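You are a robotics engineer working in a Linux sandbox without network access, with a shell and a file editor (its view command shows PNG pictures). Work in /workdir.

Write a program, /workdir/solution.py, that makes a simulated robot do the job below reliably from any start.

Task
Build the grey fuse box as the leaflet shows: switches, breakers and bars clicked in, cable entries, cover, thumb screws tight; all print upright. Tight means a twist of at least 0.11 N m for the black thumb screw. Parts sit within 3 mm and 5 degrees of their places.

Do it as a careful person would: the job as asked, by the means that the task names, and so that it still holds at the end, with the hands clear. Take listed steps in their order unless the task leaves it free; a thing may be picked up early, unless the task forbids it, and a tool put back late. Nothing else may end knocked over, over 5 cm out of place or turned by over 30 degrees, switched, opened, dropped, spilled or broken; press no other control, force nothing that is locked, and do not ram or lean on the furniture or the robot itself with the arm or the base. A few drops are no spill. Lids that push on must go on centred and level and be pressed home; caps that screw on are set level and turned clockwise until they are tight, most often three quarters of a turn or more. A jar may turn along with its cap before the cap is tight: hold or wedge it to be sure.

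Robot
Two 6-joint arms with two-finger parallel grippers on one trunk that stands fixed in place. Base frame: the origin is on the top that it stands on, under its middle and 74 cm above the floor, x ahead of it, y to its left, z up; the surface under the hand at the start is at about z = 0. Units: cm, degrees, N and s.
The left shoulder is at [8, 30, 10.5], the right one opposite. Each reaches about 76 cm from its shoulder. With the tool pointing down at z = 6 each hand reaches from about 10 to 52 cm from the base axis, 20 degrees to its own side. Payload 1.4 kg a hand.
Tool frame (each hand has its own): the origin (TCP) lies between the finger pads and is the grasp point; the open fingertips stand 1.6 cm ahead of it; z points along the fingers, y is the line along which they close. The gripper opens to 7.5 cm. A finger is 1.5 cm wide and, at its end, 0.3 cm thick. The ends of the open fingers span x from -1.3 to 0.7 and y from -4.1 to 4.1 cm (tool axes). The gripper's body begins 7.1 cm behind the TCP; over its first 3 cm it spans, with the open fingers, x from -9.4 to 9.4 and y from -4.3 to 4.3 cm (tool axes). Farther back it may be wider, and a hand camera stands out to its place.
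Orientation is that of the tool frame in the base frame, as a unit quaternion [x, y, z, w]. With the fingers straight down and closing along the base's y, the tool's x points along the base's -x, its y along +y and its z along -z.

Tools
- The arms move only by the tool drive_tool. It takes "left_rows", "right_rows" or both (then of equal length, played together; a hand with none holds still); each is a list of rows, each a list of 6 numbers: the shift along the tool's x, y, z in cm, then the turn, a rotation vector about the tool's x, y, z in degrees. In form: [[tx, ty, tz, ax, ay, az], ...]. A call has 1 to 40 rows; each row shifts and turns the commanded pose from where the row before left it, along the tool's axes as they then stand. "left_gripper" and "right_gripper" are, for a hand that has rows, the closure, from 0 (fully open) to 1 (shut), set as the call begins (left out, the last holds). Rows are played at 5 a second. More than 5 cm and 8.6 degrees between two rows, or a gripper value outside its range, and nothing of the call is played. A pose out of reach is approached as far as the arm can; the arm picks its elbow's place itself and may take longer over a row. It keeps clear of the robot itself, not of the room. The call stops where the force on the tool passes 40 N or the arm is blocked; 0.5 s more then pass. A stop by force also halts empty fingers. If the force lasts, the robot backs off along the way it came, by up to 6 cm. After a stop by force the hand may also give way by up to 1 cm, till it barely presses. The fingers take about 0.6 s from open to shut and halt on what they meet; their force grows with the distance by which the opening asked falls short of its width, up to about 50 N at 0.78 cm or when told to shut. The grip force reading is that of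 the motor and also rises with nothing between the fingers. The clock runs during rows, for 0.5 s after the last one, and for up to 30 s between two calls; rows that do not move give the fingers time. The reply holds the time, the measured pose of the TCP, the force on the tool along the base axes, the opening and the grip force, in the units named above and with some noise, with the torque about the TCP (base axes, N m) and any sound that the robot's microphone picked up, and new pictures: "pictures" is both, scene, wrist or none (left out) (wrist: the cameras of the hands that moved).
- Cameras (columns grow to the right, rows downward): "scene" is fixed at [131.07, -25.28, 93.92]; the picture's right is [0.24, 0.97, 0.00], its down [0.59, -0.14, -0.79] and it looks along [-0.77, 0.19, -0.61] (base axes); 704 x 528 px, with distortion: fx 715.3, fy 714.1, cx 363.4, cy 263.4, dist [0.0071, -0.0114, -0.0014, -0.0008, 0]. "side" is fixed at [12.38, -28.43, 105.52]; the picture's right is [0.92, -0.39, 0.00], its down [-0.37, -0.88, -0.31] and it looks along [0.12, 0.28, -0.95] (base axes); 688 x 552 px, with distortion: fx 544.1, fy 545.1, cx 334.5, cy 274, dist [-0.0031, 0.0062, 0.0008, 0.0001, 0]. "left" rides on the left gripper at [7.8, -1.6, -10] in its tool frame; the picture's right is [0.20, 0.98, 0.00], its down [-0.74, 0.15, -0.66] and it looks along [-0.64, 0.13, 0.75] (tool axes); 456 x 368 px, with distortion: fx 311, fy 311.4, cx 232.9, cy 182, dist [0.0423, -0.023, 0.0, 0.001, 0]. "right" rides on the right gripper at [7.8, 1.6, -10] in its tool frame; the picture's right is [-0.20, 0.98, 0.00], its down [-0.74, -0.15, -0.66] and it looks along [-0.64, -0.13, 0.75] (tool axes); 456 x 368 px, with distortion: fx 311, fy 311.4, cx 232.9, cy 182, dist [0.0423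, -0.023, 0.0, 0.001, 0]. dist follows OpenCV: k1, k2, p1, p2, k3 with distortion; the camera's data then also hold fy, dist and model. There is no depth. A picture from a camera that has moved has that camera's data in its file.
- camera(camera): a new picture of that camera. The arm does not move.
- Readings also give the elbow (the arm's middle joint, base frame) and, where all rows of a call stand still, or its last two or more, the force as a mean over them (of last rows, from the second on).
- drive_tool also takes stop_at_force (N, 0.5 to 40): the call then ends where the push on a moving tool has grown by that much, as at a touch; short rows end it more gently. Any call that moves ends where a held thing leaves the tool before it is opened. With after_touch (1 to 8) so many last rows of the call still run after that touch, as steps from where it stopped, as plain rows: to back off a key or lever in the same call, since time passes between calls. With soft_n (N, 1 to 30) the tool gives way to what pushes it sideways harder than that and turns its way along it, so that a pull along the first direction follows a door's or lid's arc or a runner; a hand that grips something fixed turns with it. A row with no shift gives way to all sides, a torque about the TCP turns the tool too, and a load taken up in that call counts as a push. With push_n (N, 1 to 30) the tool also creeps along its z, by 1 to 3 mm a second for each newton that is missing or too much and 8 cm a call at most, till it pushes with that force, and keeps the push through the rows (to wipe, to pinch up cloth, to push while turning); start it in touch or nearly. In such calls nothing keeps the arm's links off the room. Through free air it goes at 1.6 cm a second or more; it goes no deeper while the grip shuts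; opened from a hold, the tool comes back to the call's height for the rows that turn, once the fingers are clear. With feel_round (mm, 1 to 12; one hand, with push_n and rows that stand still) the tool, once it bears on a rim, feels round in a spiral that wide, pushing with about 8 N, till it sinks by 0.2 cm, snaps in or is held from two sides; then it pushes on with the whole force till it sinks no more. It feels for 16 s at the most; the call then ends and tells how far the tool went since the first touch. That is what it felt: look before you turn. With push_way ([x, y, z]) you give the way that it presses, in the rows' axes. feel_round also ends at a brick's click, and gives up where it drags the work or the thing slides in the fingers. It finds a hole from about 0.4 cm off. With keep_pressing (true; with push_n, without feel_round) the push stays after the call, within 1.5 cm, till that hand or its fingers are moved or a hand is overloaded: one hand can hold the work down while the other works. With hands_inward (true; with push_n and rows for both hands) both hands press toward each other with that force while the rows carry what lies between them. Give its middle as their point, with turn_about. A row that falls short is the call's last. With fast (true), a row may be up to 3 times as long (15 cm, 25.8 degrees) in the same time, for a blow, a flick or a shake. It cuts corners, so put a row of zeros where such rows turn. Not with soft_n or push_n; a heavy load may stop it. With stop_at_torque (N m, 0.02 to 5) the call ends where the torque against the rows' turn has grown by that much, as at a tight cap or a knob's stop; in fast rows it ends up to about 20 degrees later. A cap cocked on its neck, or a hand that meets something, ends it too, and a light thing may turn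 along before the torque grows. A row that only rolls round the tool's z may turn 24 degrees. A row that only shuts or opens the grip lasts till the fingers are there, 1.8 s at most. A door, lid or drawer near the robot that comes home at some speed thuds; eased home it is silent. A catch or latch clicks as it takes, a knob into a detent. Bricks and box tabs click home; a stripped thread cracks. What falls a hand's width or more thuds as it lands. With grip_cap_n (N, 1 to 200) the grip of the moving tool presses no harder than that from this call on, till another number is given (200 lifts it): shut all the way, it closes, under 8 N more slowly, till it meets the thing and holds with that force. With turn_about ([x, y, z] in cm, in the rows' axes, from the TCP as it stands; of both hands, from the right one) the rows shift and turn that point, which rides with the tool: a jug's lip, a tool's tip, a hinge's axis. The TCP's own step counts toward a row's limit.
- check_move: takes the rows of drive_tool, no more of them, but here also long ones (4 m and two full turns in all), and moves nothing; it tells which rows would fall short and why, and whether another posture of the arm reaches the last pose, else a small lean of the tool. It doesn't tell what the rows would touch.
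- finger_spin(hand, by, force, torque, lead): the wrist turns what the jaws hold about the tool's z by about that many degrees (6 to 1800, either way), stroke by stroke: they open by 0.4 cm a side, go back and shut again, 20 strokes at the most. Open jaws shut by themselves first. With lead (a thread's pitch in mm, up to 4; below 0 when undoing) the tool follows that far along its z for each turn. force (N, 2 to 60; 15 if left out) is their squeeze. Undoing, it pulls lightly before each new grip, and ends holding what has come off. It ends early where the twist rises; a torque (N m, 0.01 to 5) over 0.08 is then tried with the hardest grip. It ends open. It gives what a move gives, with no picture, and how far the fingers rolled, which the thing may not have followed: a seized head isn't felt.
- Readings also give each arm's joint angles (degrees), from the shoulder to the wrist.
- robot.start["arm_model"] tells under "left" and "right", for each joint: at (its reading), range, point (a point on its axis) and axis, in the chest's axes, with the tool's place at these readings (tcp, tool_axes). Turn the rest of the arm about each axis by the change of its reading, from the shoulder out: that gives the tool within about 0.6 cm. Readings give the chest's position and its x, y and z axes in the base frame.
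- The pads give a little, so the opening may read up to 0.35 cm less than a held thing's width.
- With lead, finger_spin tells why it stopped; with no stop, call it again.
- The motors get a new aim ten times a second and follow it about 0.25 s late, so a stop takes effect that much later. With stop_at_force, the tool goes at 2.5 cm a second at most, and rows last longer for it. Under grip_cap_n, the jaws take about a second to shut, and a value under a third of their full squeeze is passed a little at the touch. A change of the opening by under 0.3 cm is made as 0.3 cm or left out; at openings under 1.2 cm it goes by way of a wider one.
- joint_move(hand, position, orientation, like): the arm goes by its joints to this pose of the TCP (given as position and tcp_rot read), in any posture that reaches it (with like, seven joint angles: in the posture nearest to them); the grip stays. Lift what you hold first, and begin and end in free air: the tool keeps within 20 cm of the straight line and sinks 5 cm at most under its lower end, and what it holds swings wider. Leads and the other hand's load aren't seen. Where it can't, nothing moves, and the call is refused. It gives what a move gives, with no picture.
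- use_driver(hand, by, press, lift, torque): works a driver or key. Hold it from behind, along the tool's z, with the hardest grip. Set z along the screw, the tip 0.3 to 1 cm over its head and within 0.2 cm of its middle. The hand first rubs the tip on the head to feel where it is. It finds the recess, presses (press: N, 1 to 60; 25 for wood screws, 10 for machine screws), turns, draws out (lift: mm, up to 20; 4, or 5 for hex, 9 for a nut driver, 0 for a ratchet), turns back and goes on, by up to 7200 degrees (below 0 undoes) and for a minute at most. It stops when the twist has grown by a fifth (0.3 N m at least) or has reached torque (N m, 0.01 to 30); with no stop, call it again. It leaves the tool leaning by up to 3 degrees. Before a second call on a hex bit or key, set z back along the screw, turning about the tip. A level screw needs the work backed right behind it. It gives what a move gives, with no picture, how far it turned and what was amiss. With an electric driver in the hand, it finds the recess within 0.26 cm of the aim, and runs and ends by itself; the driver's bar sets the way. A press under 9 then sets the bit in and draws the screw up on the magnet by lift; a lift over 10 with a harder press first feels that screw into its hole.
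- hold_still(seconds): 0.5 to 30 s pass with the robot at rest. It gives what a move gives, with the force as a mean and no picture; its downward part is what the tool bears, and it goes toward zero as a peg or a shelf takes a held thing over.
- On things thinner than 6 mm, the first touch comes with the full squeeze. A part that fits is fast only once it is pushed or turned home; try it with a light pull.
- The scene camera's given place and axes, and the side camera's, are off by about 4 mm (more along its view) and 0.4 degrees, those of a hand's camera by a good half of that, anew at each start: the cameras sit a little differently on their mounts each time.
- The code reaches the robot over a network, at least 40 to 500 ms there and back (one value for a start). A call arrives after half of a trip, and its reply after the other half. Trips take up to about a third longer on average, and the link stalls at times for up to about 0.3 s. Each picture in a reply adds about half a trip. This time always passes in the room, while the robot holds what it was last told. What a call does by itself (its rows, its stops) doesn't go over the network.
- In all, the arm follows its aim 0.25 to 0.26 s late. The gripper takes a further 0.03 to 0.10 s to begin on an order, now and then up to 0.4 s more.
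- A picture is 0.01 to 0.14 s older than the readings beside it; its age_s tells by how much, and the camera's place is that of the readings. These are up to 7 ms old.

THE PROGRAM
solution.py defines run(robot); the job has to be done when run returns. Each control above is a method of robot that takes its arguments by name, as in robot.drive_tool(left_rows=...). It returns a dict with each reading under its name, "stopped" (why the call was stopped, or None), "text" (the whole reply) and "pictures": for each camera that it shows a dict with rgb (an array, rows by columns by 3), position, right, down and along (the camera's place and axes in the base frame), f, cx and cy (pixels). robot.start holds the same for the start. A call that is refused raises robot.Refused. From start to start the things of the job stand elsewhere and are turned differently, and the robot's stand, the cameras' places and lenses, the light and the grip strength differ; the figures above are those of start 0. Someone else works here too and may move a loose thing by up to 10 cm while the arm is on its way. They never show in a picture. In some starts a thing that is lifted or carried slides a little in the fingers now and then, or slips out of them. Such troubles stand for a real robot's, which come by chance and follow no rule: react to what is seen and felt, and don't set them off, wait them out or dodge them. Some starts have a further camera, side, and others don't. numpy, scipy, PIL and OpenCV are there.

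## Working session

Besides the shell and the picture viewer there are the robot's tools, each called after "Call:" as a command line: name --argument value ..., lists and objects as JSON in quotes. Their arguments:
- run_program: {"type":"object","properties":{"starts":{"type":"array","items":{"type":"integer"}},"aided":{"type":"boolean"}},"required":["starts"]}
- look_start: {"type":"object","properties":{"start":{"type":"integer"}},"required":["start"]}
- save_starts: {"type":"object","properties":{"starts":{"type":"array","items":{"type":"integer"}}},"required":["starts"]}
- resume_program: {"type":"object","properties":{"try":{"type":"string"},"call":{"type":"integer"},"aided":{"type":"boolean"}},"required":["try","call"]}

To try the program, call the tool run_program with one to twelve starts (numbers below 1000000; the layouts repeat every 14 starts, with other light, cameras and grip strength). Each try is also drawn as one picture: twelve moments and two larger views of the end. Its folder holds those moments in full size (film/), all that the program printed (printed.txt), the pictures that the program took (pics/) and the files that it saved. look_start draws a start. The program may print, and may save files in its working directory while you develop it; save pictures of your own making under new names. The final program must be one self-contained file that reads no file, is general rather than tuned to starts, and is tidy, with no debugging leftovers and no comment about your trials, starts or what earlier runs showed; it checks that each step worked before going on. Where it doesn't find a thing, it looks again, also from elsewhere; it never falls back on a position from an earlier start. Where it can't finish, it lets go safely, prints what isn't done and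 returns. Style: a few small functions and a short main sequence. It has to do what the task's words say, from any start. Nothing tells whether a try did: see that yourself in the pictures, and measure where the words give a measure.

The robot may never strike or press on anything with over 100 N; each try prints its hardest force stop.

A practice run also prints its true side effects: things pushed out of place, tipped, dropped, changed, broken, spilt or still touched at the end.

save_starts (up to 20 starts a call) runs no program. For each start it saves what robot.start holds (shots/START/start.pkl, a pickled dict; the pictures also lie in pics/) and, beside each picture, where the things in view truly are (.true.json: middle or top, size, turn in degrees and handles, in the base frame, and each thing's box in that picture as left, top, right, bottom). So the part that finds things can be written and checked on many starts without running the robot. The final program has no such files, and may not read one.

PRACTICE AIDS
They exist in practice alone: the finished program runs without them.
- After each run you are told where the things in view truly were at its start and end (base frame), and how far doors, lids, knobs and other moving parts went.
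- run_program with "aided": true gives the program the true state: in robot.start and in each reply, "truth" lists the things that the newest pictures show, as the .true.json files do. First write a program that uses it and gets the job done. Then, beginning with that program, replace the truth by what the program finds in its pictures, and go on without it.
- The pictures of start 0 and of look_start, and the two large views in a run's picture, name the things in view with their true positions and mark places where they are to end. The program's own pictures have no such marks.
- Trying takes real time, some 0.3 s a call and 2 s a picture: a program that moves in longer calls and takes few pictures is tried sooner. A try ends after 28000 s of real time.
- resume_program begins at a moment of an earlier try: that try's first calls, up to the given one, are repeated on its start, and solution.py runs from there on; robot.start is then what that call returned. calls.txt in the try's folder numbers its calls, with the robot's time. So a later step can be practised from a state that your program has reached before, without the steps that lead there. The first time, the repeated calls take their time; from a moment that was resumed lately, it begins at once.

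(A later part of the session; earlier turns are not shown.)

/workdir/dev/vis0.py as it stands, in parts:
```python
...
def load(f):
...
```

```bash
cd /workdir; cat src/a_geo.py src/b_shape.py src/c_view.py
```

```text
"""Builds the kitchen fuse box with two arms and their hand cameras.

Units are cm, degrees and N; poses are 4x4 matrices. Every part is a small solid model that is
fitted to the edges in the hand pictures. Sightings of the box calibrate the arms as they work.
"""
import functools
import itertools
from types import SimpleNamespace

import cv2
import numpy as np
from scipy.optimize import least_squares
from scipy.spatial import ConvexHull
from scipy.spatial.transform import Rotation


class Trouble(Exception):
    """A step did not work."""


# ---------------------------------------------------------------- poses and arm geometry

X, Y, Z = np.eye(3)
SHOULDER = {"left": np.array([6, 30, 10.5]), "right": np.array([6, -30, 10.5])}
UPPER_ARM, FOREARM, WRIST, ELBOW_BEND = 26.41, 25.22, 7.46, 13.82
WRIST_TO_TCP = np.array([4.39, 0, 16.6])
JOINT_MIN = np.array([-148, -88, 2, -88, -88, -118])
JOINT_MAX = np.array([148, 118, 175, 88, 88, 118])
OPENING = 7.5


def turn(axis, angle=1):
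    """Rotation matrices for one angle or an array of angles about an axis."""
    vector = np.multiply.outer(angle, np.asarray(axis, float))
    return Rotation.from_rotvec(vector.reshape(-1, 3), degrees=True).as_matrix().reshape(vector.shape + (3,))


def angles(rotation):
    return Rotation.from_matrix(rotation).as_rotvec(degrees=True)


def pose(rotation=np.eye(3), place=(0, 0, 0)):
    out = np.zeros(np.broadcast_shapes(np.shape(rotation)[:-2], np.shape(place)[:-1]) + (4, 4))
    out[..., :3, :3], out[..., :3, 3], out[..., 3, 3] = rotation, place, 1
    return out


def shift(x=0, y=0, z=0):
    return pose(place=(x, y, z))


inv = np.linalg.inv
norm = functools.partial(np.linalg.norm, axis=-1)


def carry(frame, points):
    """Points given in a frame (or in each of many frames), seen from outside it."""
    moved = np.atleast_2d(points) @ np.swapaxes(frame[..., :3, :3], -1, -2) + frame[..., None, :3, 3]
    return moved if np.ndim(points) > 1 else moved[..., 0, :]


def twist(frame):
    return np.concatenate([frame[..., :3, 3], angles(frame[..., :3, :3])], -1)


def unit(angle):
    """Direction in the arm's plane, so many degrees outward from straight up."""
    angle = np.radians(angle)
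    return np.stack([np.sin(angle), 0 * angle, np.cos(angle)], -1)


def links(side, q):
    """Elbow point, wrist frame and tool frame for joint angles q."""
    base = pose(turn(Z, q[..., 0]), SHOULDER[side])
    pitch = q[..., 1:4].sum(-1)
    elbow = 2 * X + UPPER_ARM * unit(q[..., 1])
    centre = elbow + FOREARM * unit(q[..., 1] + q[..., 2] - ELBOW_BEND) + WRIST * unit(pitch)
    wrist = base @ pose(turn(Y, pitch), centre)
    tool = wrist @ pose(turn(X, q[..., 4]) @ turn(Z, q[..., 5])) @ pose(place=WRIST_TO_TCP)
    return (base @ pose(place=elbow))[..., :3, 3], wrist, tool


def forward(side, q):
    return links(side, q)[2]


def joints(side, tool):
    """Joint angles for tool poses; a pose out of reach gets an elbow angle outside its range."""
    axes = tool[..., :3, :3]
    x, y, z = np.moveaxis(tool[..., :3, 3] - axes @ WRIST_TO_TCP - SHOULDER[side], -1, 0)
    heading = np.arctan2(y, x)
    cos, sin = np.cos(heading)[..., None], np.sin(heading)[..., None]
    out, across = cos * axes[..., 0, :] + sin * axes[..., 1, :], cos * axes[..., 1, :] - sin * axes[..., 0, :]
    pitch = np.arctan2(out[..., 2], axes[..., 2, 2]) % (2 * np.pi)
    reach, rise = np.hypot(x, y) - 2 - WRIST * np.sin(pitch), z - WRIST * np.cos(pitch)
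    bend = np.arccos(np.clip((reach ** 2 + rise ** 2 - UPPER_ARM ** 2 - FOREARM ** 2) / (2 * UPPER_ARM * FOREARM), -1, 1))
    lean = np.arctan2(reach, rise) - np.arctan2(FOREARM * np.sin(bend), UPPER_ARM + FOREARM * np.cos(bend))
    elbow = np.where(bend > 0.1, bend + np.radians(ELBOW_BEND), -1)
    return np.degrees(np.stack([heading, lean, elbow, pitch - lean - elbow, -np.arcsin(across[..., 2].clip(-1, 1)),
                                np.arctan2(across[..., 0], across[..., 1])], -1))


def slack(q):
    """Degrees left to the nearest joint limit."""
    return np.minimum(q - JOINT_MIN, JOINT_MAX - q).min(-1)


# ---------------------------------------------------------------- solid models

def block(x0, x1, y0, y1, z0, z1):
    return np.array(list(itertools.product((x0, x1), (y0, y1), (z0, z1))), float)


def slab(half_x, half_y, z0, z1, x=0, y=0):
    return block(x - half_x, x + half_x, y - half_y, y + half_y, z0, z1)


def drum(radius, z0, z1, x=0, y=0, sides=12):
    ring = carry(pose(turn(Z, np.arange(sides) * 360 / sides)), radius * X * 2 / (1 + np.cos(np.pi / sides)))
    return np.r_[ring + (x, y, z0), ring + (x, y, z1)]


def prism(axis, start, end, profile):
    return np.array([np.insert(corner, axis, at) for at in (start, end) for corner in np.array(profile, float)])


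class Shape:
    """Convex solids with a colour each: their face planes, and points along their edges."""

    def __init__(self, solids, spacing=0.3):
        self.solids = solids
        planes, self.first, colours, self.edges = [], [], [], []
        for number, (corners, colour) in enumerate(solids):
            hull = ConvexHull(corners)
            same = np.abs(hull.equations[:, None] - hull.equations).max(2) < 1e-5
            kept, face = np.unique(same.argmax(1), return_inverse=True)
            face += len(planes)
            self.first.append(len(planes))
            planes += list(hull.equations[kept])
            colours += [colour] * len(kept)
            for (one, corner), other in np.ndenumerate(hull.neighbors):
                if face[one] < face[other]:
                    a, b = np.delete(hull.simplices[one], corner)
                    count = max(1, round(norm(corners[a] - corners[b]) / spacing))
                    self.edges += [(number, a, b, (k + 0.5) / count, face[one], face[other]) for k in range(count)]
        self.planes, self.colours = np.array(planes), np.array(colours, float)
        self.faces = np.array([edge[4:] for edge in self.edges])
        self.points, self.tangents = self.edge_points(solids)
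        self.corners = np.concatenate([corners for corners, _ in solids])
        self.centre = (self.corners.min(0) + self.corners.max(0)) / 2
        self.radius = norm(self.corners - self.centre).max()

    def edge_points(self, solids):
        a, b = (np.array([solids[edge[0]][0][edge[end]] for edge in self.edges]) for end in (1, 2))
        return a + (b - a) * [[edge[3]] for edge in self.edges], (b - a) / norm(b - a)[:, None]

    def distance(self, points):
        """How far points lie outside the shape (a lower bound; negative inside)."""
        heights = points @ self.planes[:, :3].T + self.planes[:, 3]
        return np.maximum.reduceat(heights, self.first, axis=-1).min(-1)


def cast(items, origins, rays):
    """First hits of rays on (shape, pose) items: distance, normal, colour and item number."""
    depth, owner = np.full(len(rays), np.inf), np.full(len(rays), -1)
    normal, colour = np.zeros((2, len(rays), 3))
    for number, (shape, place) in enumerate(items):
        near = np.flatnonzero(norm(np.cross(carry(place, shape.centre) - origins, rays)) < shape.radius * norm(rays))
        if not len(near):
            continue
        normals = (place[:3, :3] @ shape.planes[:, :3].T).astype(np.float32)
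        start = origins if origins.ndim == 1 else origins[near]
        slope = rays[near].astype(np.float32) @ normals + np.float32(1e-9)
        cross = ((place[:3, 3] - start) @ normals - shape.planes[:, 3]).astype(np.float32) / slope
        enter = np.where(slope < 0, cross, -np.inf)
        inside = np.maximum.reduceat(enter, shape.first, axis=1)
        outside = np.minimum.reduceat(np.where(slope > 0, cross, np.inf), shape.first, axis=1)
        hit = np.where((inside <= outside) & (inside > 0), inside, np.inf).min(1)
        closer = hit < depth[near]
        face, near = (enter[closer] == hit[closer, None]).argmax(1), near[closer]
        depth[near], normal[near], colour[near], owner[near] = hit[closer], normals.T[face], shape.colours[face], number
    return depth, normal, colour, owner


# ---------------------------------------------------------------- fitting models to pictures

WOOD = (175, 140, 95)
OPPONENT = np.array([[0.33, 0.34, 0.33], [1, 0, -1], [-0.7, 1.4, -0.7]], np.float32)


def tones(rgb):
    """Brightness, red against blue and green against both, on a log scale."""
    return np.log(np.asarray(rgb, np.float32) + 25) @ OPPONENT.T


class View:
    """An undistorted picture and the pose of its camera."""

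    def __init__(self, picture, camera):
        self.focal, self.middle = np.array([picture["f"], picture["fy"]]), np.array([picture["cx"], picture["cy"]])
        lens = np.r_[np.c_[np.diag(self.focal), self.middle], [Z]]
        self.rgb = cv2.undistort(np.ascontiguousarray(picture["rgb"]), lens, np.array(picture["dist"], float))
        self.soft = cv2.GaussianBlur(self.rgb.astype(np.float32), (0, 0), 0.5)
        self.size = np.array(self.rgb.shape[1::-1])
        self.camera = camera

    def pixels(self, points):
        local = carry(inv(self.camera), points)
        return local[..., :2] / np.maximum(local[..., 2:], 0.1) * self.focal + self.middle

    def rays(self, pixels):
        flat = (pixels - self.middle) / self.focal
        return np.concatenate([flat, np.ones_like(flat[..., :1])], -1) @ self.camera[:3, :3].T

    def inside(self, pixels, border=4):
        return ((pixels > border) & (pixels < self.size - 1 - border)).all(-1)

    def render(self, items, pixels):
        return cast(items, self.camera[:3, 3], self.rays(pixels))

    def outline(self, item, others):
        """The edge points of an item that should show, with their normals and steps in tone."""
        shape, place = item
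        eye = self.camera[:3, 3]
        points = carry(place, shape.points)
        at = self.pixels(points)
        facing = shape.planes @ np.r_[carry(inv(place), eye), 1] > 0
        index = np.flatnonzero(facing[shape.faces].any(1) & self.inside(at))
        points, at = points[index], at[index]
        away = (points - eye) @ self.camera[:3, 2]
        along = self.pixels(points + 0.01 * shape.tangents[index] @ place[:3, :3].T) - at
        across = along[:, ::-1] * (-1, 1) / (norm(along)[:, None] + 1e-9)
        sides = self.render([item] + others, np.r_[at - 0.3 * across, at + 0.3 * across])
        depth, normal, colour, owner = (value.reshape(2, len(at), *value.shape[1:]) for value in sides)
        lit = colour * np.interp(normal[..., 2:], (-1, 0, 1), (0.45, 0.55, 1))
        tone = tones(np.where(owner[..., None] < 0, WOOD, lit))
        behind = np.clip(depth - away, -9, 9)
        shown = (np.abs(behind) < 0.25).any(0) & (behind > -0.4).all(0) & (norm(along) * away > 0.002 * self.focal[0])
        real = (np.abs(tone[1] - tone[0]).max(1) > 0.12) | ((normal[0] * normal[1]).sum(1) < 0.8) | (behind.max(0) > 0.5)
        keep = shown & real
        return index[keep], at[keep], across[keep], (tone[1] - tone[0])[keep]

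    def find_edges(self, at, across, step, reach):
        """Offset to the likeliest picture edge across each model edge, and the trust in it."""
        offsets = np.arange(-reach - 1, reach + 1.01, 0.5)
        line = at[:, None] + offsets[:, None] * across[:, None]
        rgb = sum(cv2.remap(self.soft, (line + k * (across[:, None, ::-1] * (1, -1))).astype(np.float32), None,
                            cv2.INTER_LINEAR, borderMode=cv2.BORDER_REPLICATE) for k in (-1.2, 0, 1.2)) / 3
        slope = (rgb[:, 4:] - rgb[:, :-4]) / (rgb.mean(1, keepdims=True) + 25) @ OPPONENT.T
        signed = (np.abs(step) > (0.3, 0.25, 0.25))[:, None]
        strength = np.where(signed, slope * np.sign(step)[:, None], 0.6 * np.abs(slope)).sum(2)
        before, here, after, offsets = strength[:, :-2], strength[:, 1:-1], strength[:, 2:], offsets[3:-3]
        merit = ((here >= before) & (here > after) & (here > 0)) * here / (np.abs(here) + 0.15) * np.exp(-0.5 * (offsets / reach) ** 2)
        best = np.arange(len(at)), merit.argmax(1)
        fine = (before[best] - after[best]) / np.minimum(before[best] - 2 * here[best] + after[best], -1e-6)
        return offsets[best[1]] + 0.25 * fine.clip(-1, 1), (merit[best] > 0) * np.clip((here[best] - 0.04) / 0.2, 0, 1)

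    def leverage(self, points, across, pivot):
        """Pixels that edge points move across their edges per cm of shift and per degree of turn."""
        local = carry(inv(self.camera), points)
        pull = np.c_[across, -(across * local[:, :2]).sum(1) / local[:, 2]] * self.focal[0] / local[:, 2:]
        pull = pull @ self.camera[:3, :3].T
        return np.c_[pull, np.radians(np.cross(points - pivot, pull))]

    def fit(self, item, others, spread, reaches=(8, 5, 3, 2), axes=np.eye(3), prior=None):
        """Best pose of an item near a prior pose, and the share of its edges that the picture confirms.

        spread holds the prior's three shifts and three turns along the given axes."""
        shape, place = item
        prior = place if prior is None else prior
        scale = np.kron(np.eye(2), axes.T) / np.array(spread)[:, None]
        stiffness = 4 * scale.T @ scale
        for reach in reaches:
            index, at, across, step = self.outline((shape, place), others)
            if len(index) < 12:
                return place, 0.0
            offset, trust = self.find_edges(at, across, step, reach)
            for _ in range(3):
                points, pivot = carry(place, shape.points[index]), carry(place, shape.centre)
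                miss = offset + ((at - self.pixels(points)) * across).sum(1)
                rows = self.leverage(points, across, pivot)
                weighted = rows.T * (trust / (1 + (miss / (0.25 * reach)) ** 2) ** 2)
                back = np.r_[carry(prior, shape.centre) - pivot, angles(prior[:3, :3] @ place[:3, :3].T)]
                move = np.linalg.solve(weighted @ rows + stiffness, weighted @ miss + stiffness @ back)
                place = pose(turn(move[3:]), pivot + move[:3]) @ pose(place=-pivot) @ place
        return place, float(np.mean(trust * (np.abs(miss) < 1)))

    def slopes(self):
        tone = cv2.GaussianBlur(tones(self.soft), (0, 0), 1.8)
        return np.stack([cv2.Sobel(tone, -1, 1, 0), cv2.Sobel(tone, -1, 0, 1)], 2) * 0.55

    def slide(self, item, others, span):
        """Shifts an item across the picture to where its edges agree best; gives the agreement and the pose."""
        shape, place = item
        _, at, across, step = self.outline(item, others)
        if len(at) < 12:
            return 0.0, place
        some = slice(None, None, 1 + len(at) // 150)
        moves = np.array(list(itertools.product(range(-span, span + 1, 2), repeat=2)))
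        spots = np.clip(np.round(at[some]).astype(int)[:, None] + moves, 0, self.size - 1)
        frames = np.stack([across[some], across[some, ::-1] * (1, -1)], 1).astype(np.float32)
        slope = frames[:, None] @ self.slopes[spots[..., 1], spots[..., 0]]
        signed = (np.abs(step[some]) > (0.3, 0.25, 0.25))[:, None]
        strength = np.where(signed, slope[:, :, 0] * np.sign(step[some])[:, None], 0.6 * np.abs(slope[:, :, 0]))
        strength = np.maximum((strength - 0.7 * np.abs(slope[:, :, 1])).sum(2), 0)
        agreement = (strength / (strength + 0.15)).mean(0)
        centre, eye = carry(place, shape.centre), self.camera[:3, 3]
        ray = self.rays(self.pixels(centre) + moves[agreement.argmax()])
        moved = eye + ray * ((centre - eye) @ self.camera[:3, 2])
        return float(agreement.max()), pose(place=moved - centre) @ place
```

```bash
cd /workdir; cat src/d_kit.py src/e_room.py src/f_arm.py
```

```text
# ---------------------------------------------------------------- the kit
# Every model has its origin in the middle of its underside; print reads along +x with +y up.

GREY, WHITE, STEEL, BLACK = (190, 188, 180), (235, 230, 215), (225, 225, 225), (45, 45, 45)
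BLUE, GREEN, YELLOW, RED, BRASS = (50, 100, 200), (45, 135, 55), (230, 185, 35), (200, 40, 40), (210, 150, 40)
BOARD_TOP = 1.2
POSTS = ((-9.5, -7), (9.5, 7))
SOCKETS = {BLUE: -5.8, GREEN: 2.8}


def box_solids():
    solids = [(slab(11.2, 9.2, 0, 0.4), GREY), (block(-11.5, 11.5, 9.2, 9.5, 0, 3.6), GREY),
              (block(-2.2, 2.2, -9.5, -9.2, 0, 3.6), GREY), (slab(10, 1.75, 1.3, 1.4), STEEL)]
    solids += [(slab(0.7, 0.25, 1.35, 1.41, 2.5 * k), (90, 85, 80)) for k in range(-3, 4)]
    for s, post in zip((-1, 1), POSTS):
        stop = [(s * 8.16, 1.4), (s * 9, 1.4), (s * 9, 3.7), (s * 8.45, 3.7), (s * 8.16, 3.3)]
        solids += [(block(s * 11.5, s * 11.2, -9.2, 9.2, 0, 3.6), GREY), (block(s * 5.8, s * 11.5, -9.5, -9.2, 0, 3.6), GREY),
                   (block(s * 2.2, s * 5.8, -9.5, -9.2, 0, 0.8), GREY), (prism(1, -2, 2, stop), (100, 100, 100)),
                   (drum(0.8, 0.4, 6, *post), GREY), (drum(0.3, 5.9, 6.01, *post, sides=8), BLACK)]
        for colour, x in SOCKETS.items():
            solids += [(slab(3.85, 0.13, 0.4, 0.86, x, 6.7 + s * 0.93), colour), (slab(0.13, 0.8, 0.4, 0.86, x + s * 3.72, 6.7), colour)]
    return solids


def cover_solids():
    sign = prism(2, 2.6, 2.71, [(-1.45, -8.7), (1.45, -8.7), (0, -6.05)])
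    solids = [(slab(4.5, 0.5, 2.7, 4.25, 0, -4.6), WHITE), (sign, (150, 120, 25))]
    for s, post in zip((-1, 1), POSTS):
        solids += [(block(-11.5, 11.5, s * 2.37, s * 9.5, 2.4, 2.7), WHITE), (block(s * 8.2, s * 11.5, -2.37, 2.37, 2.4, 2.7), WHITE),
                   (block(s * 11.2, s * 11.5, -9.5, 9.5, 0, 2.4), WHITE), (block(-11.2, 11.2, s * 9.2, s * 9.5, 0, 2.4), WHITE),
                   (drum(0.35, 2.6, 2.71, *post, sides=8), BLACK)]
    return solids


def module_solids(half, colour):
    solids = [(slab(half, 4.2, 0.7, 5.1), GREY), (slab(half, 2.26, 5.1, 6.95), GREY),
              (slab(half - 0.24, 0.36, 6.95, 7.56, 0, -1.1), colour), (slab(half - 0.1, 1.18, 6.85, 6.96, 0, 0.85), colour)]
    for s in (-1, 1):
        solids.append((prism(0, -half, half, [(s * 4.2, 0), (s * 4.2, 0.7), (s * 1.8, 0.7), (s * 1.8, 0.45), (s * 2.13, 0)]), GREY))
        solids += [(drum(0.38, 5, 5.11, x, s * 3.3, 8), (120, 120, 115)) for x in ((-0.9, 0.9) if half > 1 else (0,))]
    return solids


def bar_solids(colour):
    return [(np.r_[slab(3.34, 0.54, 0, 0)[::2], slab(3.5, 0.7, 0.24, 1.8)], colour), (slab(3.3, 0.43, 1.8, 2.58), BRASS)]


def entry_solids():
    solids = [(slab(1.74, 0.22, 0, 2.8), BLACK)]
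    for s in (-1, 1):
        solids.append((prism(0, -2.2, 2.2, [(s * 0.7, 0), (s * 0.7, 2.8), (s * 0.22, 2.8), (s * 0.22, 0.4), (s * 0.45, 0)]), BLACK))
        solids += [(drum(radius, s * 0.6, s * depth, x, 1.4)[:, [0, 2, 1]], colour) for x in (-1.02, 1.02)
                   for radius, depth, colour in ((0.72, 0.705, (140, 140, 135)), (0.44, 0.71, BLACK))]
    return solids


def screw_solids():
    return [(drum(1.2, 1.9, 3.1), BLACK), (drum(0.68, 1.5, 1.9), BLACK), (drum(0.24, 0, 1.5, sides=8), (140, 140, 135))]


@functools.cache
def hand_shape(width, swell=0.0):
    """The gripper in its tool frame; swell fattens the fingers so that they safely hide their own edges."""
    tip, knuckle, root, slide = (1.6, -0.6, 0, 0.28), (-1.1, -3.17, 0.12, 0.76), (-4.76, -6.2, 0.29, 2.29), (-6.2, -9.4, 0.36, 2.36)
    solids = [(block(-9, 0.6, -6, 6, -8, -6.3), BLACK)]
    for s, pair in itertools.product((-1, 1), ((tip, knuckle), (knuckle, root), ((-4.76, -9.4, 0.29, 2.29), slide))):
        corners = [(x, s * (width / 2 + y), z + swell) for z, back, inner, outer in pair
                   for x in (0.59 + swell, back - swell) for y in (inner - swell, outer + 2 * swell)]
        solids.append((np.array(corners), BLACK))
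    return Shape(solids)


# ---------------------------------------------------------------- keeping clear

def skin(corners, spacing):
    """Points spread over the surface of a convex solid."""
    cloud = [corners]
    for a, b, c in corners[ConvexHull(corners).simplices]:
        count = int(2 * max(norm(b - a), norm(c - a)) / spacing) + 1
        u, v = np.triu_indices(count + 1)
        cloud.append(a + np.outer(u, b - a) / count + np.outer(count - v, c - a) / count)
    cloud = np.concatenate(cloud)
    return np.r_[corners, cloud[np.unique(np.round(cloud / spacing), axis=0, return_index=True)[1]]]


@functools.cache
def hand_cloud(side, width):
    """Surface points of a gripper and its camera; the bulky parts carry a margin."""
    eye = -1.6 if side == "left" else 1.6
    fingers = [skin(corners, 0.3 if corners[:, 2].max() > 1 else 0.6) for corners, _ in hand_shape(width).solids[1:]]
    bulk = (block(-9.6, 1, -4.7, 4.7, -10, -6.2), drum(3.4, -20, -10, -4.4), slab(2.5, 2.3, -13.5, -8.3, 8, eye), block(-3, 7, -2, 2, -14, -11))
    return np.concatenate(fingers + [skin(corners, 1.0) for corners in bulk])


WRIST_CLOUD = np.r_[skin(drum(3.6, -10.5, 3.5)[:, ::-1], 1.5), skin(slab(4, 4.5, -11, 0), 2.0)]


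def arm_cloud(side, q, width, load=None):
    """Surface points of the wrist, the hand and its load, for one or many sets of joint angles."""
    _, wrist, tool = links(side, q)
    cloud = hand_cloud(side, width) if load is None else np.r_[hand_cloud(side, width), load]
    return np.concatenate([carry(tool, cloud), carry(wrist, WRIST_CLOUD)], -2)


def folds_up(side, q):
    """Whether the hand or its camera comes near the arm's own links."""
    elbow, wrist, tool = links(side, q)
    points = carry(tool, np.array([[8, 0, -11], [0, 0, 0], [-8, 0, -7], [0, 5, -6], [0, -5, -6]]))
    near = False
    for start, end, keep in ((SHOULDER[side], elbow, 7.0), (elbow, carry(wrist, -WRIST * Z), 6.0)):
        way, away = (end - start)[..., None, :], points - start[..., None, :]
        share = np.clip((away * way).sum(-1) / norm(way) ** 2, 0, 1)
        near = near | (norm(away - share[..., None] * way).min(-1) < keep)
    return near


class Relief:
    """A height map of the bench with the given (shape, pose) items on it."""
    CELL, CORNER, SIZE = 0.2, np.array([-20, -70]), np.array([500, 700])
    MARGINS = (0.1, 0.2, 0.4, 0.6, 1.0, 2.0)

    def __init__(self, items):
        self.height = np.zeros(self.SIZE, np.float32)
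        for shape, place in items:
            cells, tops = self.stamp(shape, place.round(3).tobytes())
            self.height[cells] = np.maximum(self.height[cells], tops)
        self.layers = []
        for margin in self.MARGINS:
            disc = cv2.getStructuringElement(cv2.MORPH_ELLIPSE, (2 * int(margin / self.CELL + 0.01) + 1,) * 2)
            self.layers.append((cv2.dilate(self.height, disc) + margin).ravel())

    @classmethod
    @functools.lru_cache(60)
    def stamp(cls, shape, place):
        place = np.frombuffer(place).reshape(4, 4)
        cells = cls.cells(carry(place, shape.corners))
        window = tuple(slice(low, high + 1) for low, high in zip(cells.min(0), cells.max(0)))
        spots = (np.moveaxis(np.mgrid[window], 0, -1) + 0.5) * cls.CELL + cls.CORNER
        tops = [99 - cast([(shape, place)], np.c_[row, np.full(len(row), 99)], np.tile(-Z, (len(row), 1)))[0] for row in spots]
        return window, np.float32(tops)

    @classmethod
    def cells(cls, points):
        return np.clip(((points[..., :2] - cls.CORNER) / cls.CELL).astype(int), 0, cls.SIZE - 1)

    def under(self, points):
        cells = self.cells(points)
        return self.height[cells[..., 0], cells[..., 1]]

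    def room(self, clouds):
        """The widest of the margins that each cloud of points keeps; 0 where it touches."""
        index = self.cells(clouds) @ (self.SIZE[1], 1)
        return np.max([(clouds[..., 2] > layer[index]).all(-1) * margin for margin, layer in zip(self.MARGINS, self.layers)], 0)


def raised(side, q, height):
    """A posture about so much higher; the hand leans outward where it has to."""
    higher = joints(side, shift(z=height) @ forward(side, q))
    higher = higher if higher[2] > 20 else q - (0, 1.2 * height, 0, 0, 0, 0)
    return np.clip(higher, np.minimum(JOINT_MIN + 4, q), np.maximum(JOINT_MAX - 4, q))


def sweep(side, start, goal, step=4.0):
    """Postures from start (left out) to goal, each a row's length from the one before."""
    move = twist(inv(forward(side, np.linspace(start, goal, 9)[:-1])) @ forward(side, np.linspace(start, goal, 9)[1:]))
    count = int(8 * max(norm(move[:, :3]).max() / step, norm(move[:, 3:]).max() / 8.2)) + 1
    return np.linspace(start, goal, count + 1)[1:]


def route(side, start, goal, relief, width, load=None):
    """A way between two postures that rises just enough to pass over everything."""
    def room(path):
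        return (relief.room(arm_cloud(side, path, width, load)) * ~folds_up(side, path)).min()

    def ladder(q):
        rungs = [(0, q, 2.0)]
        for height in (2, 4, 6, 9, 12, 16):
            rungs.append((height, raised(side, q, height), min(rungs[-1][2], room(raised(side, q, height)[None]))))
        return rungs

    best = -np.inf, None
    for up, down in sorted(itertools.product(ladder(start), ladder(goal)), key=lambda pair: pair[0][0] + pair[1][0]):
        free = room(np.r_[[up[1]], sweep(side, up[1], down[1], 2.0)])
        merit = free - 3 * (min(up[2], down[2]) == 0)
        if merit > best[0]:
            best = merit, up, down
        if merit >= 2:
            break
    merit, up, down = best
    if merit <= 0:
        raise Trouble("no clear way for the arm")
    legs = [(start, up[1], 2.5)] * (up[0] > 0) + [(up[1], down[1], 4.0)] + [(down[1], goal, 2.5)] * (down[0] > 0)
    return np.concatenate([sweep(side, *leg) for leg in legs])


def viewpoints(arm, target, distance, relief):
    """Clear postures from which the hand camera shows a point above the fingers; steep views come first."""
    heading = np.degrees(np.arctan2(*(target - SHOULDER[arm.side])[1::-1]))
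    choices = itertools.product(range(-135, 136, 15), range(-30, 61, 6), (-30, -15, 0, 15, 30), (0.85, 1, 1.2), (-0.35, 0, 0.35))
    spin, lean, roll, scale, aside = np.array(list(choices)).T
    axes = turn(Z, heading) @ turn(X, roll) @ turn(Y, 180 - lean) @ turn(Z, spin)
    ray = (axes @ arm.mount[:3, :3] @ (np.outer(aside, X) + (0, -0.28, 1))[..., None])[..., 0]
    ray /= norm(ray)[:, None]
    q = joints(arm.side, pose(axes, target - axes @ arm.mount[:3, 3] - distance * scale[:, None] * ray))
    cost = np.degrees(np.arccos(-ray[:, 2])) + 0.15 * np.abs(q - arm.q).max(1) + 0.1 * np.abs(roll) + 60 * (np.abs(scale - 1) + np.abs(aside))
    usable = (slack(q) > 4) & ~folds_up(arm.side, q)
    for index in np.argsort(cost):
        if usable[index] and relief.room(arm_cloud(arm.side, q[index], arm.width)) >= 2:
            yield q[index]


# ---------------------------------------------------------------- arms

def between(start, goal, step=3.0, sweep=7.0):
    """Poses on the straight way from start (left out) to goal."""
    way, swing = goal[:3, 3] - start[:3, 3], angles(goal[:3, :3] @ start[:3, :3].T)
    count = int(max(norm(way) / step, norm(swing) / sweep)) + 1
    share = np.arange(1, count + 1) / count
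    return pose(turn(swing, share) @ start[:3, :3], start[:3, 3] + share[:, None] * way)


class Arm:
    """One arm with its gripper and camera. Its poses are true ones: the readings, corrected by calibration."""

    def __init__(self, robot, side):
        self.robot, self.side = robot, side
        self.offsets, self.drift = np.zeros((2, 6))
        self.take(robot.start)
        picture = robot.start["pictures"][side]
        axes = Rotation.from_matrix(np.transpose([picture[key] for key in ("right", "down", "along")])).as_matrix()
        self.mount = inv(self.read) @ pose(axes, picture["position"])
        fingers, _ = View(picture, self.mount).fit((hand_shape(self.width), pose()), [], (0.3,) * 3 + (0.1,) * 3, (30, 20, 12, 8, 5, 3, 2))
        self.mount = inv(fingers) @ self.mount

    def take(self, reply):
        self.reply = reply
        self.read = pose(Rotation.from_quat(reply[self.side + "_tcp_rot"]).as_matrix(), reply[self.side + "_position"])
        self.width = round(reply[self.side + "_gripper_width"], 1)
        self.force = np.array(reply[self.side + "_ft_force"])

    @property
    def q(self):
        return joints(self.side, self.read) + self.offsets + self.drift

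    @property
    def tool(self):
        return forward(self.side, self.q)

    def play(self, path, opening=None, rest=0, **options):
        """Moves the tool through a list of poses, starting from where it is."""
        aims = [self.read] + [forward(self.side, joints(self.side, at) - self.offsets - self.drift) for at in path]
        rows = [twist(inv(a) @ b).tolist() for a, b in zip(aims, aims[1:])] + [[0.0] * 6] * rest
        if opening is not None:
            options[self.side + "_gripper"] = float(np.clip(1 - opening / OPENING, 0, 1))
        for first in range(0, len(rows), 40):
            self.take(self.robot.drive_tool(**{self.side + "_rows": rows[first:first + 40]}, **options))
            if self.reply["stopped"]:
                break
        return self.reply

    def line(self, goal, step=3.0, **options):
        return self.play(between(self.tool, goal, step), **options)

    def travel(self, goal, relief, load=None, **options):
        path = route(self.side, self.q, goal, relief, self.width, load)
        return self.play(forward(self.side, path), **options)

    def look(self):
        view = View(self.robot.camera(camera=self.side)["pictures"][self.side], self.tool @ self.mount)
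        view.hand = (hand_shape(self.width, 0.12), self.tool)
        return view
```

View /workdir/start0/pics/000_scene.png

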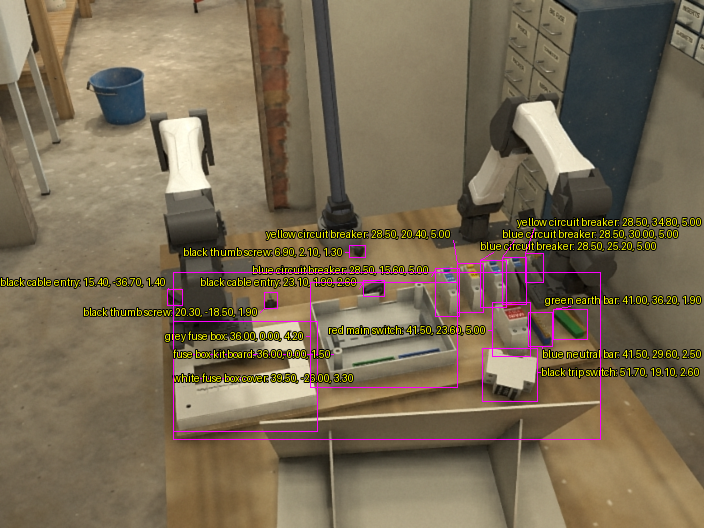

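```bash
cd /workdir; cat dev/dv.py dev/exp2.py dev/data.py dev/oldviews.py dev/fake.py solution.py; ls runs shots; ls start0/pics; python - <<'E'
import json
print(json.dumps(json.load(open('/workdir/shots/0/pics/000_scene.true.json')))[:4000])
E
```

```text
"""dev helpers"""
from core import *
import pickle,glob,json,collections,time
from mont import mont
np.set_printoptions(precision=2,suppress=True,linewidth=220)
NS=SimpleNamespace
def read_tool(r,side): return pose(Rotation.from_quat(r[side+'_tcp_rot']).as_matrix(),r[side+'_position'])
def read_cam(p): return pose(Rotation.from_matrix(np.array([p['right'],p['down'],p['along']]).T).as_matrix(),p['position'])
@functools.cache
def alltruth(s):
    T={}
    for f in glob.glob(f'/workdir/shots/{s%14}/pics/*.true.json'):
        for t in json.load(open(f))['things']: T[t['name'],tuple(t['centre'])]=t
    return list(T.values())
def draw(view,items,others=(),scale=2,img=None,colr=(255,0,255)):
    if img is None: img=cv2.resize(view.rgb[...,::-1],None,fx=scale,fy=scale,interpolation=cv2.INTER_CUBIC)
    for k,it in enumerate(items):
        for p in view.outline(it,[o for o in items if o is not it]+list(others))[1]:
            cv2.circle(img,tuple(np.round(((p+.5)*scale-.5)*8).astype(int)),6,colr,-1,cv2.LINE_AA,3)
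    return img
def crop(view,item,others=(),size=400,pad=1.15,text=''):
    c=carry(item[1],item[0].centre); uv=view.pixels(c); r=item[0].radius*pad*311/((c-view.camera[:3,3])@view.camera[:3,2])
    k=size/2/r; M=np.array([[-k,0,size/2+uv[0]*k],[0,-k,size/2+uv[1]*k]])
    im=cv2.warpAffine(view.rgb[...,::-1],M,(size,size),flags=cv2.INTER_CUBIC)
    im=(255*(im/255.)**.75).astype(np.uint8)
    for p in view.outline(item,list(others))[1]:
        cv2.circle(im,tuple(np.round((M@np.r_[p,1])*8).astype(int)),7,(255,0,255),-1,cv2.LINE_AA,3)
    cv2.putText(im,text,(2,12),0,.4,(0,255,255),1)
    return im
def bundle(make,P,obs,reaches=(5,4,3,3,2,2,2,2),fixed=(),psig=.5):
    P=dict(P);P0=dict(P);names=[k for k in P if k not in fixed];n=len(names)
    for reach in reaches:
        cache={};A=np.eye(n)*4/psig**2;b=4/psig**2*np.array([P0[k]-P[k] for k in names]);keep=[];rs=[]
        for o in obs:
            if o.arg not in cache:
                S=Shape(make(NS(**P),*o.arg))
                cache[o.arg]=(S,np.stack([(S.edge_points(make(NS(**{**P,k:P[k]+1e-3}),*o.arg))[0]-S.points)/1e-3 for k in names],-1))
            o.S,D=cache[o.arg]
            i,at,ac,st=o.view.outline((o.S,o.T),o.others)
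            if len(i)<12: o.score=0; continue
            off,w=o.view.find_edges(at,ac,st,reach); o.score=float((w*(abs(off)<1)).mean())
            w=w/(1+(off/(.25*reach))**2)**2; rs.append(off[w>.2])
            c=carry(o.T,o.S.centre); Jp=o.view.leverage(carry(o.T,o.S.points[i]),ac,c)
            Jm=np.einsum('ni,ij,njk->nk',Jp[:,:3],o.T[:3,:3],D[i])
            W=np.diag(4/np.array(o.sig,float)**2); e=np.r_[carry(o.T0,o.S.centre)-c,angles(o.T0[:3,:3]@o.T[:3,:3].T)]
            H=np.linalg.inv(Jp.T*w@Jp+W);B=Jm.T*w@Jp;g=Jp.T*w@off+W@e
            A+=Jm.T*w@Jm-B@H@B.T; b+=Jm.T*w@off-B@H@g; keep.append((o,H,B,g,c))
        d=np.linalg.solve(A,b)
        for k,x in zip(names,d): P[k]+=x
        for o,H,B,g,c in keep:
            m=H@(g-B.T@d); o.T=pose(turn(m[3:]),c+m[:3])@pose(place=-c)@o.T
    print('rms %.2f score %.2f n %d'%(np.concatenate(rs).std(),np.mean([o.score for o in obs]),len(obs)),{k:round(float(v),2) for k,v in P.items()})
    return P
DOWN=np.diag([-1.,1,-1])
def tool(p,yaw=0,pitch=0,roll=0): return pose(turn(Z,yaw)@turn(Y,-pitch)@turn(X,roll)@DOWN,p)
def jgo(A,T,**kw):
    q0,q1=A.q,joints(A.side,T); assert slack(q1)>1,q1
    for n in range(1,80):
        P=forward(A.side,q0+(q1-q0)*np.arange(n+1)[:,None]/n); d=twist(inv(P[:-1])@P[1:])
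        if norm(d[:,:3]).max()<4 and norm(d[:,3:]).max()<8: break
    return A.play(P[1:],**kw)
def err(A,T): return np.r_[A.tool[:3,3]-T[:3,3],angles(A.tool[:3,:3]@T[:3,:3].T)]
def say(A,tag,T=None):
    r=A.reply; print(f"{r['time_s']:6.1f} {tag:10s}",A.side[0],'at',A.tool[:3,3],'' if T is None else f'err {err(A,T)}','F',A.force,'w',A.width,r['stopped'] or '')
from dv import *
UNKNOWN=[(Shape([(block(8,58,-46,48,0,9.3),GREY),(prism(1,-34,20,[(50,0),(64,27),(80,27),(80,0)]),GREY),(drum(6,0,16,6,30),GREY),(drum(6,0,16,6,-30),GREY),(drum(5.5,0,60),GREY)],5),pose())]
SURVEY={'left':[(44,34,2),(28,30,4),(44,18,2),(34,5,2),(14,12,1)],'right':[(14,-36,1),(22,-22,1),(42,-26,3),(35,-4,2),(13,-8,1)]}
HOME={'left':np.array([20,-25,105,70,0,0.]),'right':np.array([-20,-25,105,70,0,0.])}
def shot(A,n=[0]):
    r=A.robot.camera(camera=A.side); n[0]+=1
    pickle.dump(dict(side=A.side,read=A.read,width=A.width,mount=A.mount,pic=r['pictures'][A.side],truth=r.get('truth')),open('v%03d.pkl'%n[0],'wb'))
def run(robot):
    arms=[Arm(robot,s) for s in('left','right')]; rel=Relief(UNKNOWN)
    for A in arms:
        A.play(forward(A.side,sweep(A.side,A.q,raised(A.side,A.q,6))))
        A.travel(HOME[A.side],rel); say(A,'home')
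    for A in arms:
        for p in SURVEY[A.side]:
            t=time.process_time(); q=next(viewpoints(A,np.array(p,float),28,rel)); A.travel(q,rel); say(A,str(p),forward(A.side,q)); print(q,time.process_time()-t); shot(A)
        if A.side=='right':
            A.travel(joints(A.side,tool([33,-10,20],10,35)),rel); shot(A)
        A.travel(HOME[A.side],rel)
from dv import *
from oldviews import seek
BOX=Shape(box_solids()); BOXC=Shape(box_solids(),1.2)
def tp(t): return pose(turn(Z,t['yaw']),np.array(t['centre'])-[0,0,t['size'][2]/2])
def raw(s):
    for f in sorted(glob.glob(f'/workdir/runs/008_start{s}/v*.pkl')):
        d=NS(**pickle.load(open(f,'rb'))); d.name=f'{s}:{f[-6:-4]}'; d.q=joints(d.side,d.read); d.s=s; yield d
def mk(d,off=0):
    T=forward(d.side,d.q+off); v=View(d.pic,T@d.mount); v.hand=v.fing=(hand_shape(d.width,.12),T); v.name=d.name; v.s=d.s; v.side=d.side; v.q=d.q; v.mount=d.mount; return v
def calib(s):
    W=tp([t for t in alltruth(s) if 'grey fuse' in t['name']][0]); G=collections.defaultdict(list)
    for d in raw(s):
        v=mk(d)
        if len(v.outline((BOX,W),[v.hand])[0])<500: continue
        F=[v.fit((BOX,v.slide((BOXC,W@pose(turn(Z,a))),[v.hand],44)[1]),[v.hand],(3,3,3,6,6,6),(12,8,5,3,2,2)) for a in (-4,0,4)]
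        T,sc=max(F,key=lambda f:f[1])
        if sc>.45: G[d.side].append((d.q,inv(v.hand[1])@T))
    C={}
    for side,L in G.items():
        res=lambda x:np.r_[np.ravel([twist(inv(W)@forward(side,q+x)@T)/([.2]*3+[.5]*3) for q,T in L]),x/3]
        C[side]=least_squares(res,np.zeros(6),loss='soft_l1').x
        q0=joints(side,tool(SHOULDER[side]*[1,1,0]+[32,0,5]))
        print(s,side,len(L),C[side],'nominal err',forward(side,q0+C[side])[:3,3]-forward(side,q0)[:3,3])
    return C
def views(starts=range(100,112)):
    C=pickle.load(open('/workdir/dev/calib.pkl','rb'))
    for s in starts:
        for d in raw(s): yield mk(d,C[s].get(d.side,0))
if __name__=='__main__':
    pickle.dump({s:calib(s) for s in range(100,112)},open('calib.pkl','wb'))
from dv import *
GREY=(190,188,180);DARK=(70,70,70);BLACK=(45,45,45);WHITE=(235,230,215);STEEL=(225,225,225)
BLUE=(50,100,200);GREEN=(45,135,55);YELLOW=(230,185,35);RED=(200,40,40);BRASS=(210,150,40)
from fitbox import FING as F0
FING=Shape(F0.solids)
def views():
    obs=pickle.load(open('boxobs.pkl','rb')); G=collections.defaultdict(list); C={}
    for f,side,q,camT,tcp,W,T,sc in obs:
        if sc>.5: G[f.split('/')[2],side].append((joints(side,tcp),inv(tcp)@camT,W,T))
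    for (run,side),L in G.items():
        def res(x):
            o=[twist(inv(W)@forward(side,q+x)@M@T)/([.2]*3+[.5]*3) for q,M,W,T in L]
            return np.r_[np.ravel(o),x/3]
        C[run,side]=least_squares(res,np.zeros(6),loss='soft_l1').x
    for f in sorted(glob.glob('../runs/00[45]_start*/s*.pkl')):
        if f.endswith('000.pkl'): continue
        r=pickle.load(open(f,'rb')); side=[k for k in r['pictures'] if k in('left','right')][0]; run=f.split('/')[2]
        tcp=read_tool(r,side); true=forward(side,joints(side,tcp)+C[run,side])
        v=View(r['pictures'][side],true@inv(tcp)@read_cam(r['pictures'][side]))
        v.fing=(FING,true); v.s=int(run[9:]); v.name=run[9:]+':'+f[-7:-4]
        yield v
def seek(v,S,t,rests,span=14):
    c=np.array(t['centre']); uv=v.pixels(c)
    if not v.inside(uv,10) or uv[1]>200 or norm(c-v.camera[:3,3])>36: return
    H=[]
    for R in rests:
        T=pose(R,c-R@S.centre); sc,T=v.slide((S,T),[v.fing],span); H.append((sc,T))
    H.sort(key=lambda h:-h[0])
    F=[v.fit((S,T),[v.fing],(1,1,1,3,3,10),(6,4,3,2,2)) for sc,T in H[:4]]
    return max(F,key=lambda f:f[1])
"""kinematic stand-in for the robot"""
from dv import *
class Fake:
    class Refused(Exception): pass
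    def __init__(s,n=0):
        s.start=pickle.load(open(f'/workdir/shots/{n}/start.pkl','rb')); s.r=dict(s.start,stopped=None,time_s=0)
    def drive_tool(s,**k):
        s.r=dict(s.r)
        for side in('left','right'):
            T=read_tool(s.r,side)
            for row in k.get(side+'_rows',[]):
                assert norm(row[:3])<5 and norm(row[3:])<8.6,row
                T=T@pose(turn(row[3:]),row[:3]); s.r['time_s']+=.2
            s.r[side+'_position']=T[:3,3]; s.r[side+'_tcp_rot']=Rotation.from_matrix(T[:3,:3]).as_quat()
            if side+'_gripper' in k: s.r[side+'_gripper_width']=7.5*(1-k[side+'_gripper'])
        s.r['time_s']+=.7
        return s.r
    def camera(s,camera): return s.start
import sys
sys.path.insert(0,'/workdir/dev')
def run(robot):
    sys.stdout=open('log.txt','w',buffering=1)
    import exp2; exp2.run(robot)
runs:
002_start0
003_start0
004_start0
005_start1
005_start2
005_start3
005_start4
005_start5
005_start7
006_start2
007_start1
007_start4
008_start100
008_start101
008_start102
008_start103
008_start104
008_start105
008_start106
008_start107
008_start108
008_start109
008_start110
008_start111

shots:
0
1
10
11
12
13
2
3
4
5
6
7
8
9
000_left.json
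000_left.png
000_right.json
000_right.png
000_scene.json
000_scene.png
000_side.json
000_side.png
{"time_s": 0.0, "things": [{"name": "black cable entry", "centre": [23.1, 1.9, 2.6], "size": [4.4, 1.4, 2.8], "yaw": -69.0, "tilt": 0, "foot_top_z": [1.2, 4.0], "box": [363, 280, 384, 296]}, {"name": "black cable entry", "centre": [15.4, -36.7, 1.4], "size": [4.4, 1.4, 2.8], "yaw": -146.0, "tilt": 0, "foot_top_z": [0.0, 2.8], "box": [167, 289, 182, 305]}, {"name": "white fuse box cover", "centre": [39.5, -26.0, 3.3], "size": [23.0, 19.0, 4.3], "yaw": -90.0, "tilt": 0, "foot_top_z": [1.2, 5.5], "box": [173, 321, 317, 431]}, {"name": "red main switch", "centre": [41.5, 23.6, 5.0], "size": [3.5, 8.4, 7.6], "yaw": -90.0, "tilt": 0, "foot_top_z": [1.2, 8.8], "box": [492, 302, 530, 356]}, {"name": "black trip switch", "centre": [51.7, 19.1, 2.6], "size": [3.5, 8.4, 7.6], "yaw": 0.0, "tilt": 103, "foot_top_z": [-0.4, 5.6], "box": [482, 348, 537, 401]}, {"name": "blue circuit breaker", "centre": [28.5, 15.6, 5.0], "size": [1.7, 8.4, 7.6], "yaw": -90.0, "tilt": 0, "foot_top_z": [1.2, 8.8], "box": [435, 268, 459, 316]}, {"name": "blue circuit breaker", "centre": [28.5, 25.2, 5.0], "size": [1.7, 8.4, 7.6], "yaw": -90.0, "tilt": 0, "foot_top_z": [1.2, 8.8], "box": [480, 260, 506, 307]}, {"name": "blue circuit breaker", "centre": [28.5, 30.0, 5.0], "size": [1.7, 8.4, 7.6], "yaw": -90.0, "tilt": 0, "foot_top_z": [1.2, 8.8], "box": [502, 257, 526, 304]}, {"name": "yellow circuit breaker", "centre": [28.5, 20.4, 5.0], "size": [1.7, 8.4, 7.6], "yaw": -90.0, "tilt": 0, "foot_top_z": [1.2, 8.8], "box": [457, 263, 483, 312]}, {"name": "yellow circuit breaker", "centre": [28.5, 34.8, 5.0], "size": [1.7, 8.4, 7.6], "yaw": -90.0, "tilt": 0, "foot_top_z": [1.2, 8.8], "box": [525, 253, 543, 282]}, {"name":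 "blue neutral bar", "centre": [41.5, 29.6, 2.5], "size": [7.0, 1.4, 2.6], "yaw": 0.0, "tilt": 0, "foot_top_z": [1.2, 3.8], "box": [528, 312, 552, 346]}, {"name": "green earth bar", "centre": [41.0, 36.2, 1.9], "size": [7.0, 1.4, 2.6], "yaw": -169.0, "tilt": 90, "foot_top_z": [1.2, 2.6], "box": [553, 309, 587, 339]}, {"name": "black thumb screw", "centre": [6.9, 2.1, 1.3], "size": [2.5, 2.5, 3.1], "yaw": 126.0, "tilt": 93, "foot_top_z": [-0.5, 3.1], "box": [349, 245, 365, 257]}, {"name": "black thumb screw", "centre": [20.3, -18.5, 1.9], "size": [2.5, 2.5, 3.1], "yaw": -6.0, "tilt": 146, "foot_top_z": [-0.1, 4.0], "box": [264, 292, 277, 308]}, {"name": "grey fuse box", "centre": [36.0, 0.0, 4.2], "size": [23.0, 19.0, 6.0], "yaw": -90.0, "tilt": 0, "foot_top_z": [1.2, 7.2], "box": [310, 282, 457, 387]}, {"name": "fuse box kit board", "centre": [36.0, 0.0, 1.5], "size": [76.0, 28.0, 3.0], "yaw": -90.0, "tilt": 0, "foot_top_z": [0.0, 3.0], "box": [173, 272, 600, 439]}]}
```

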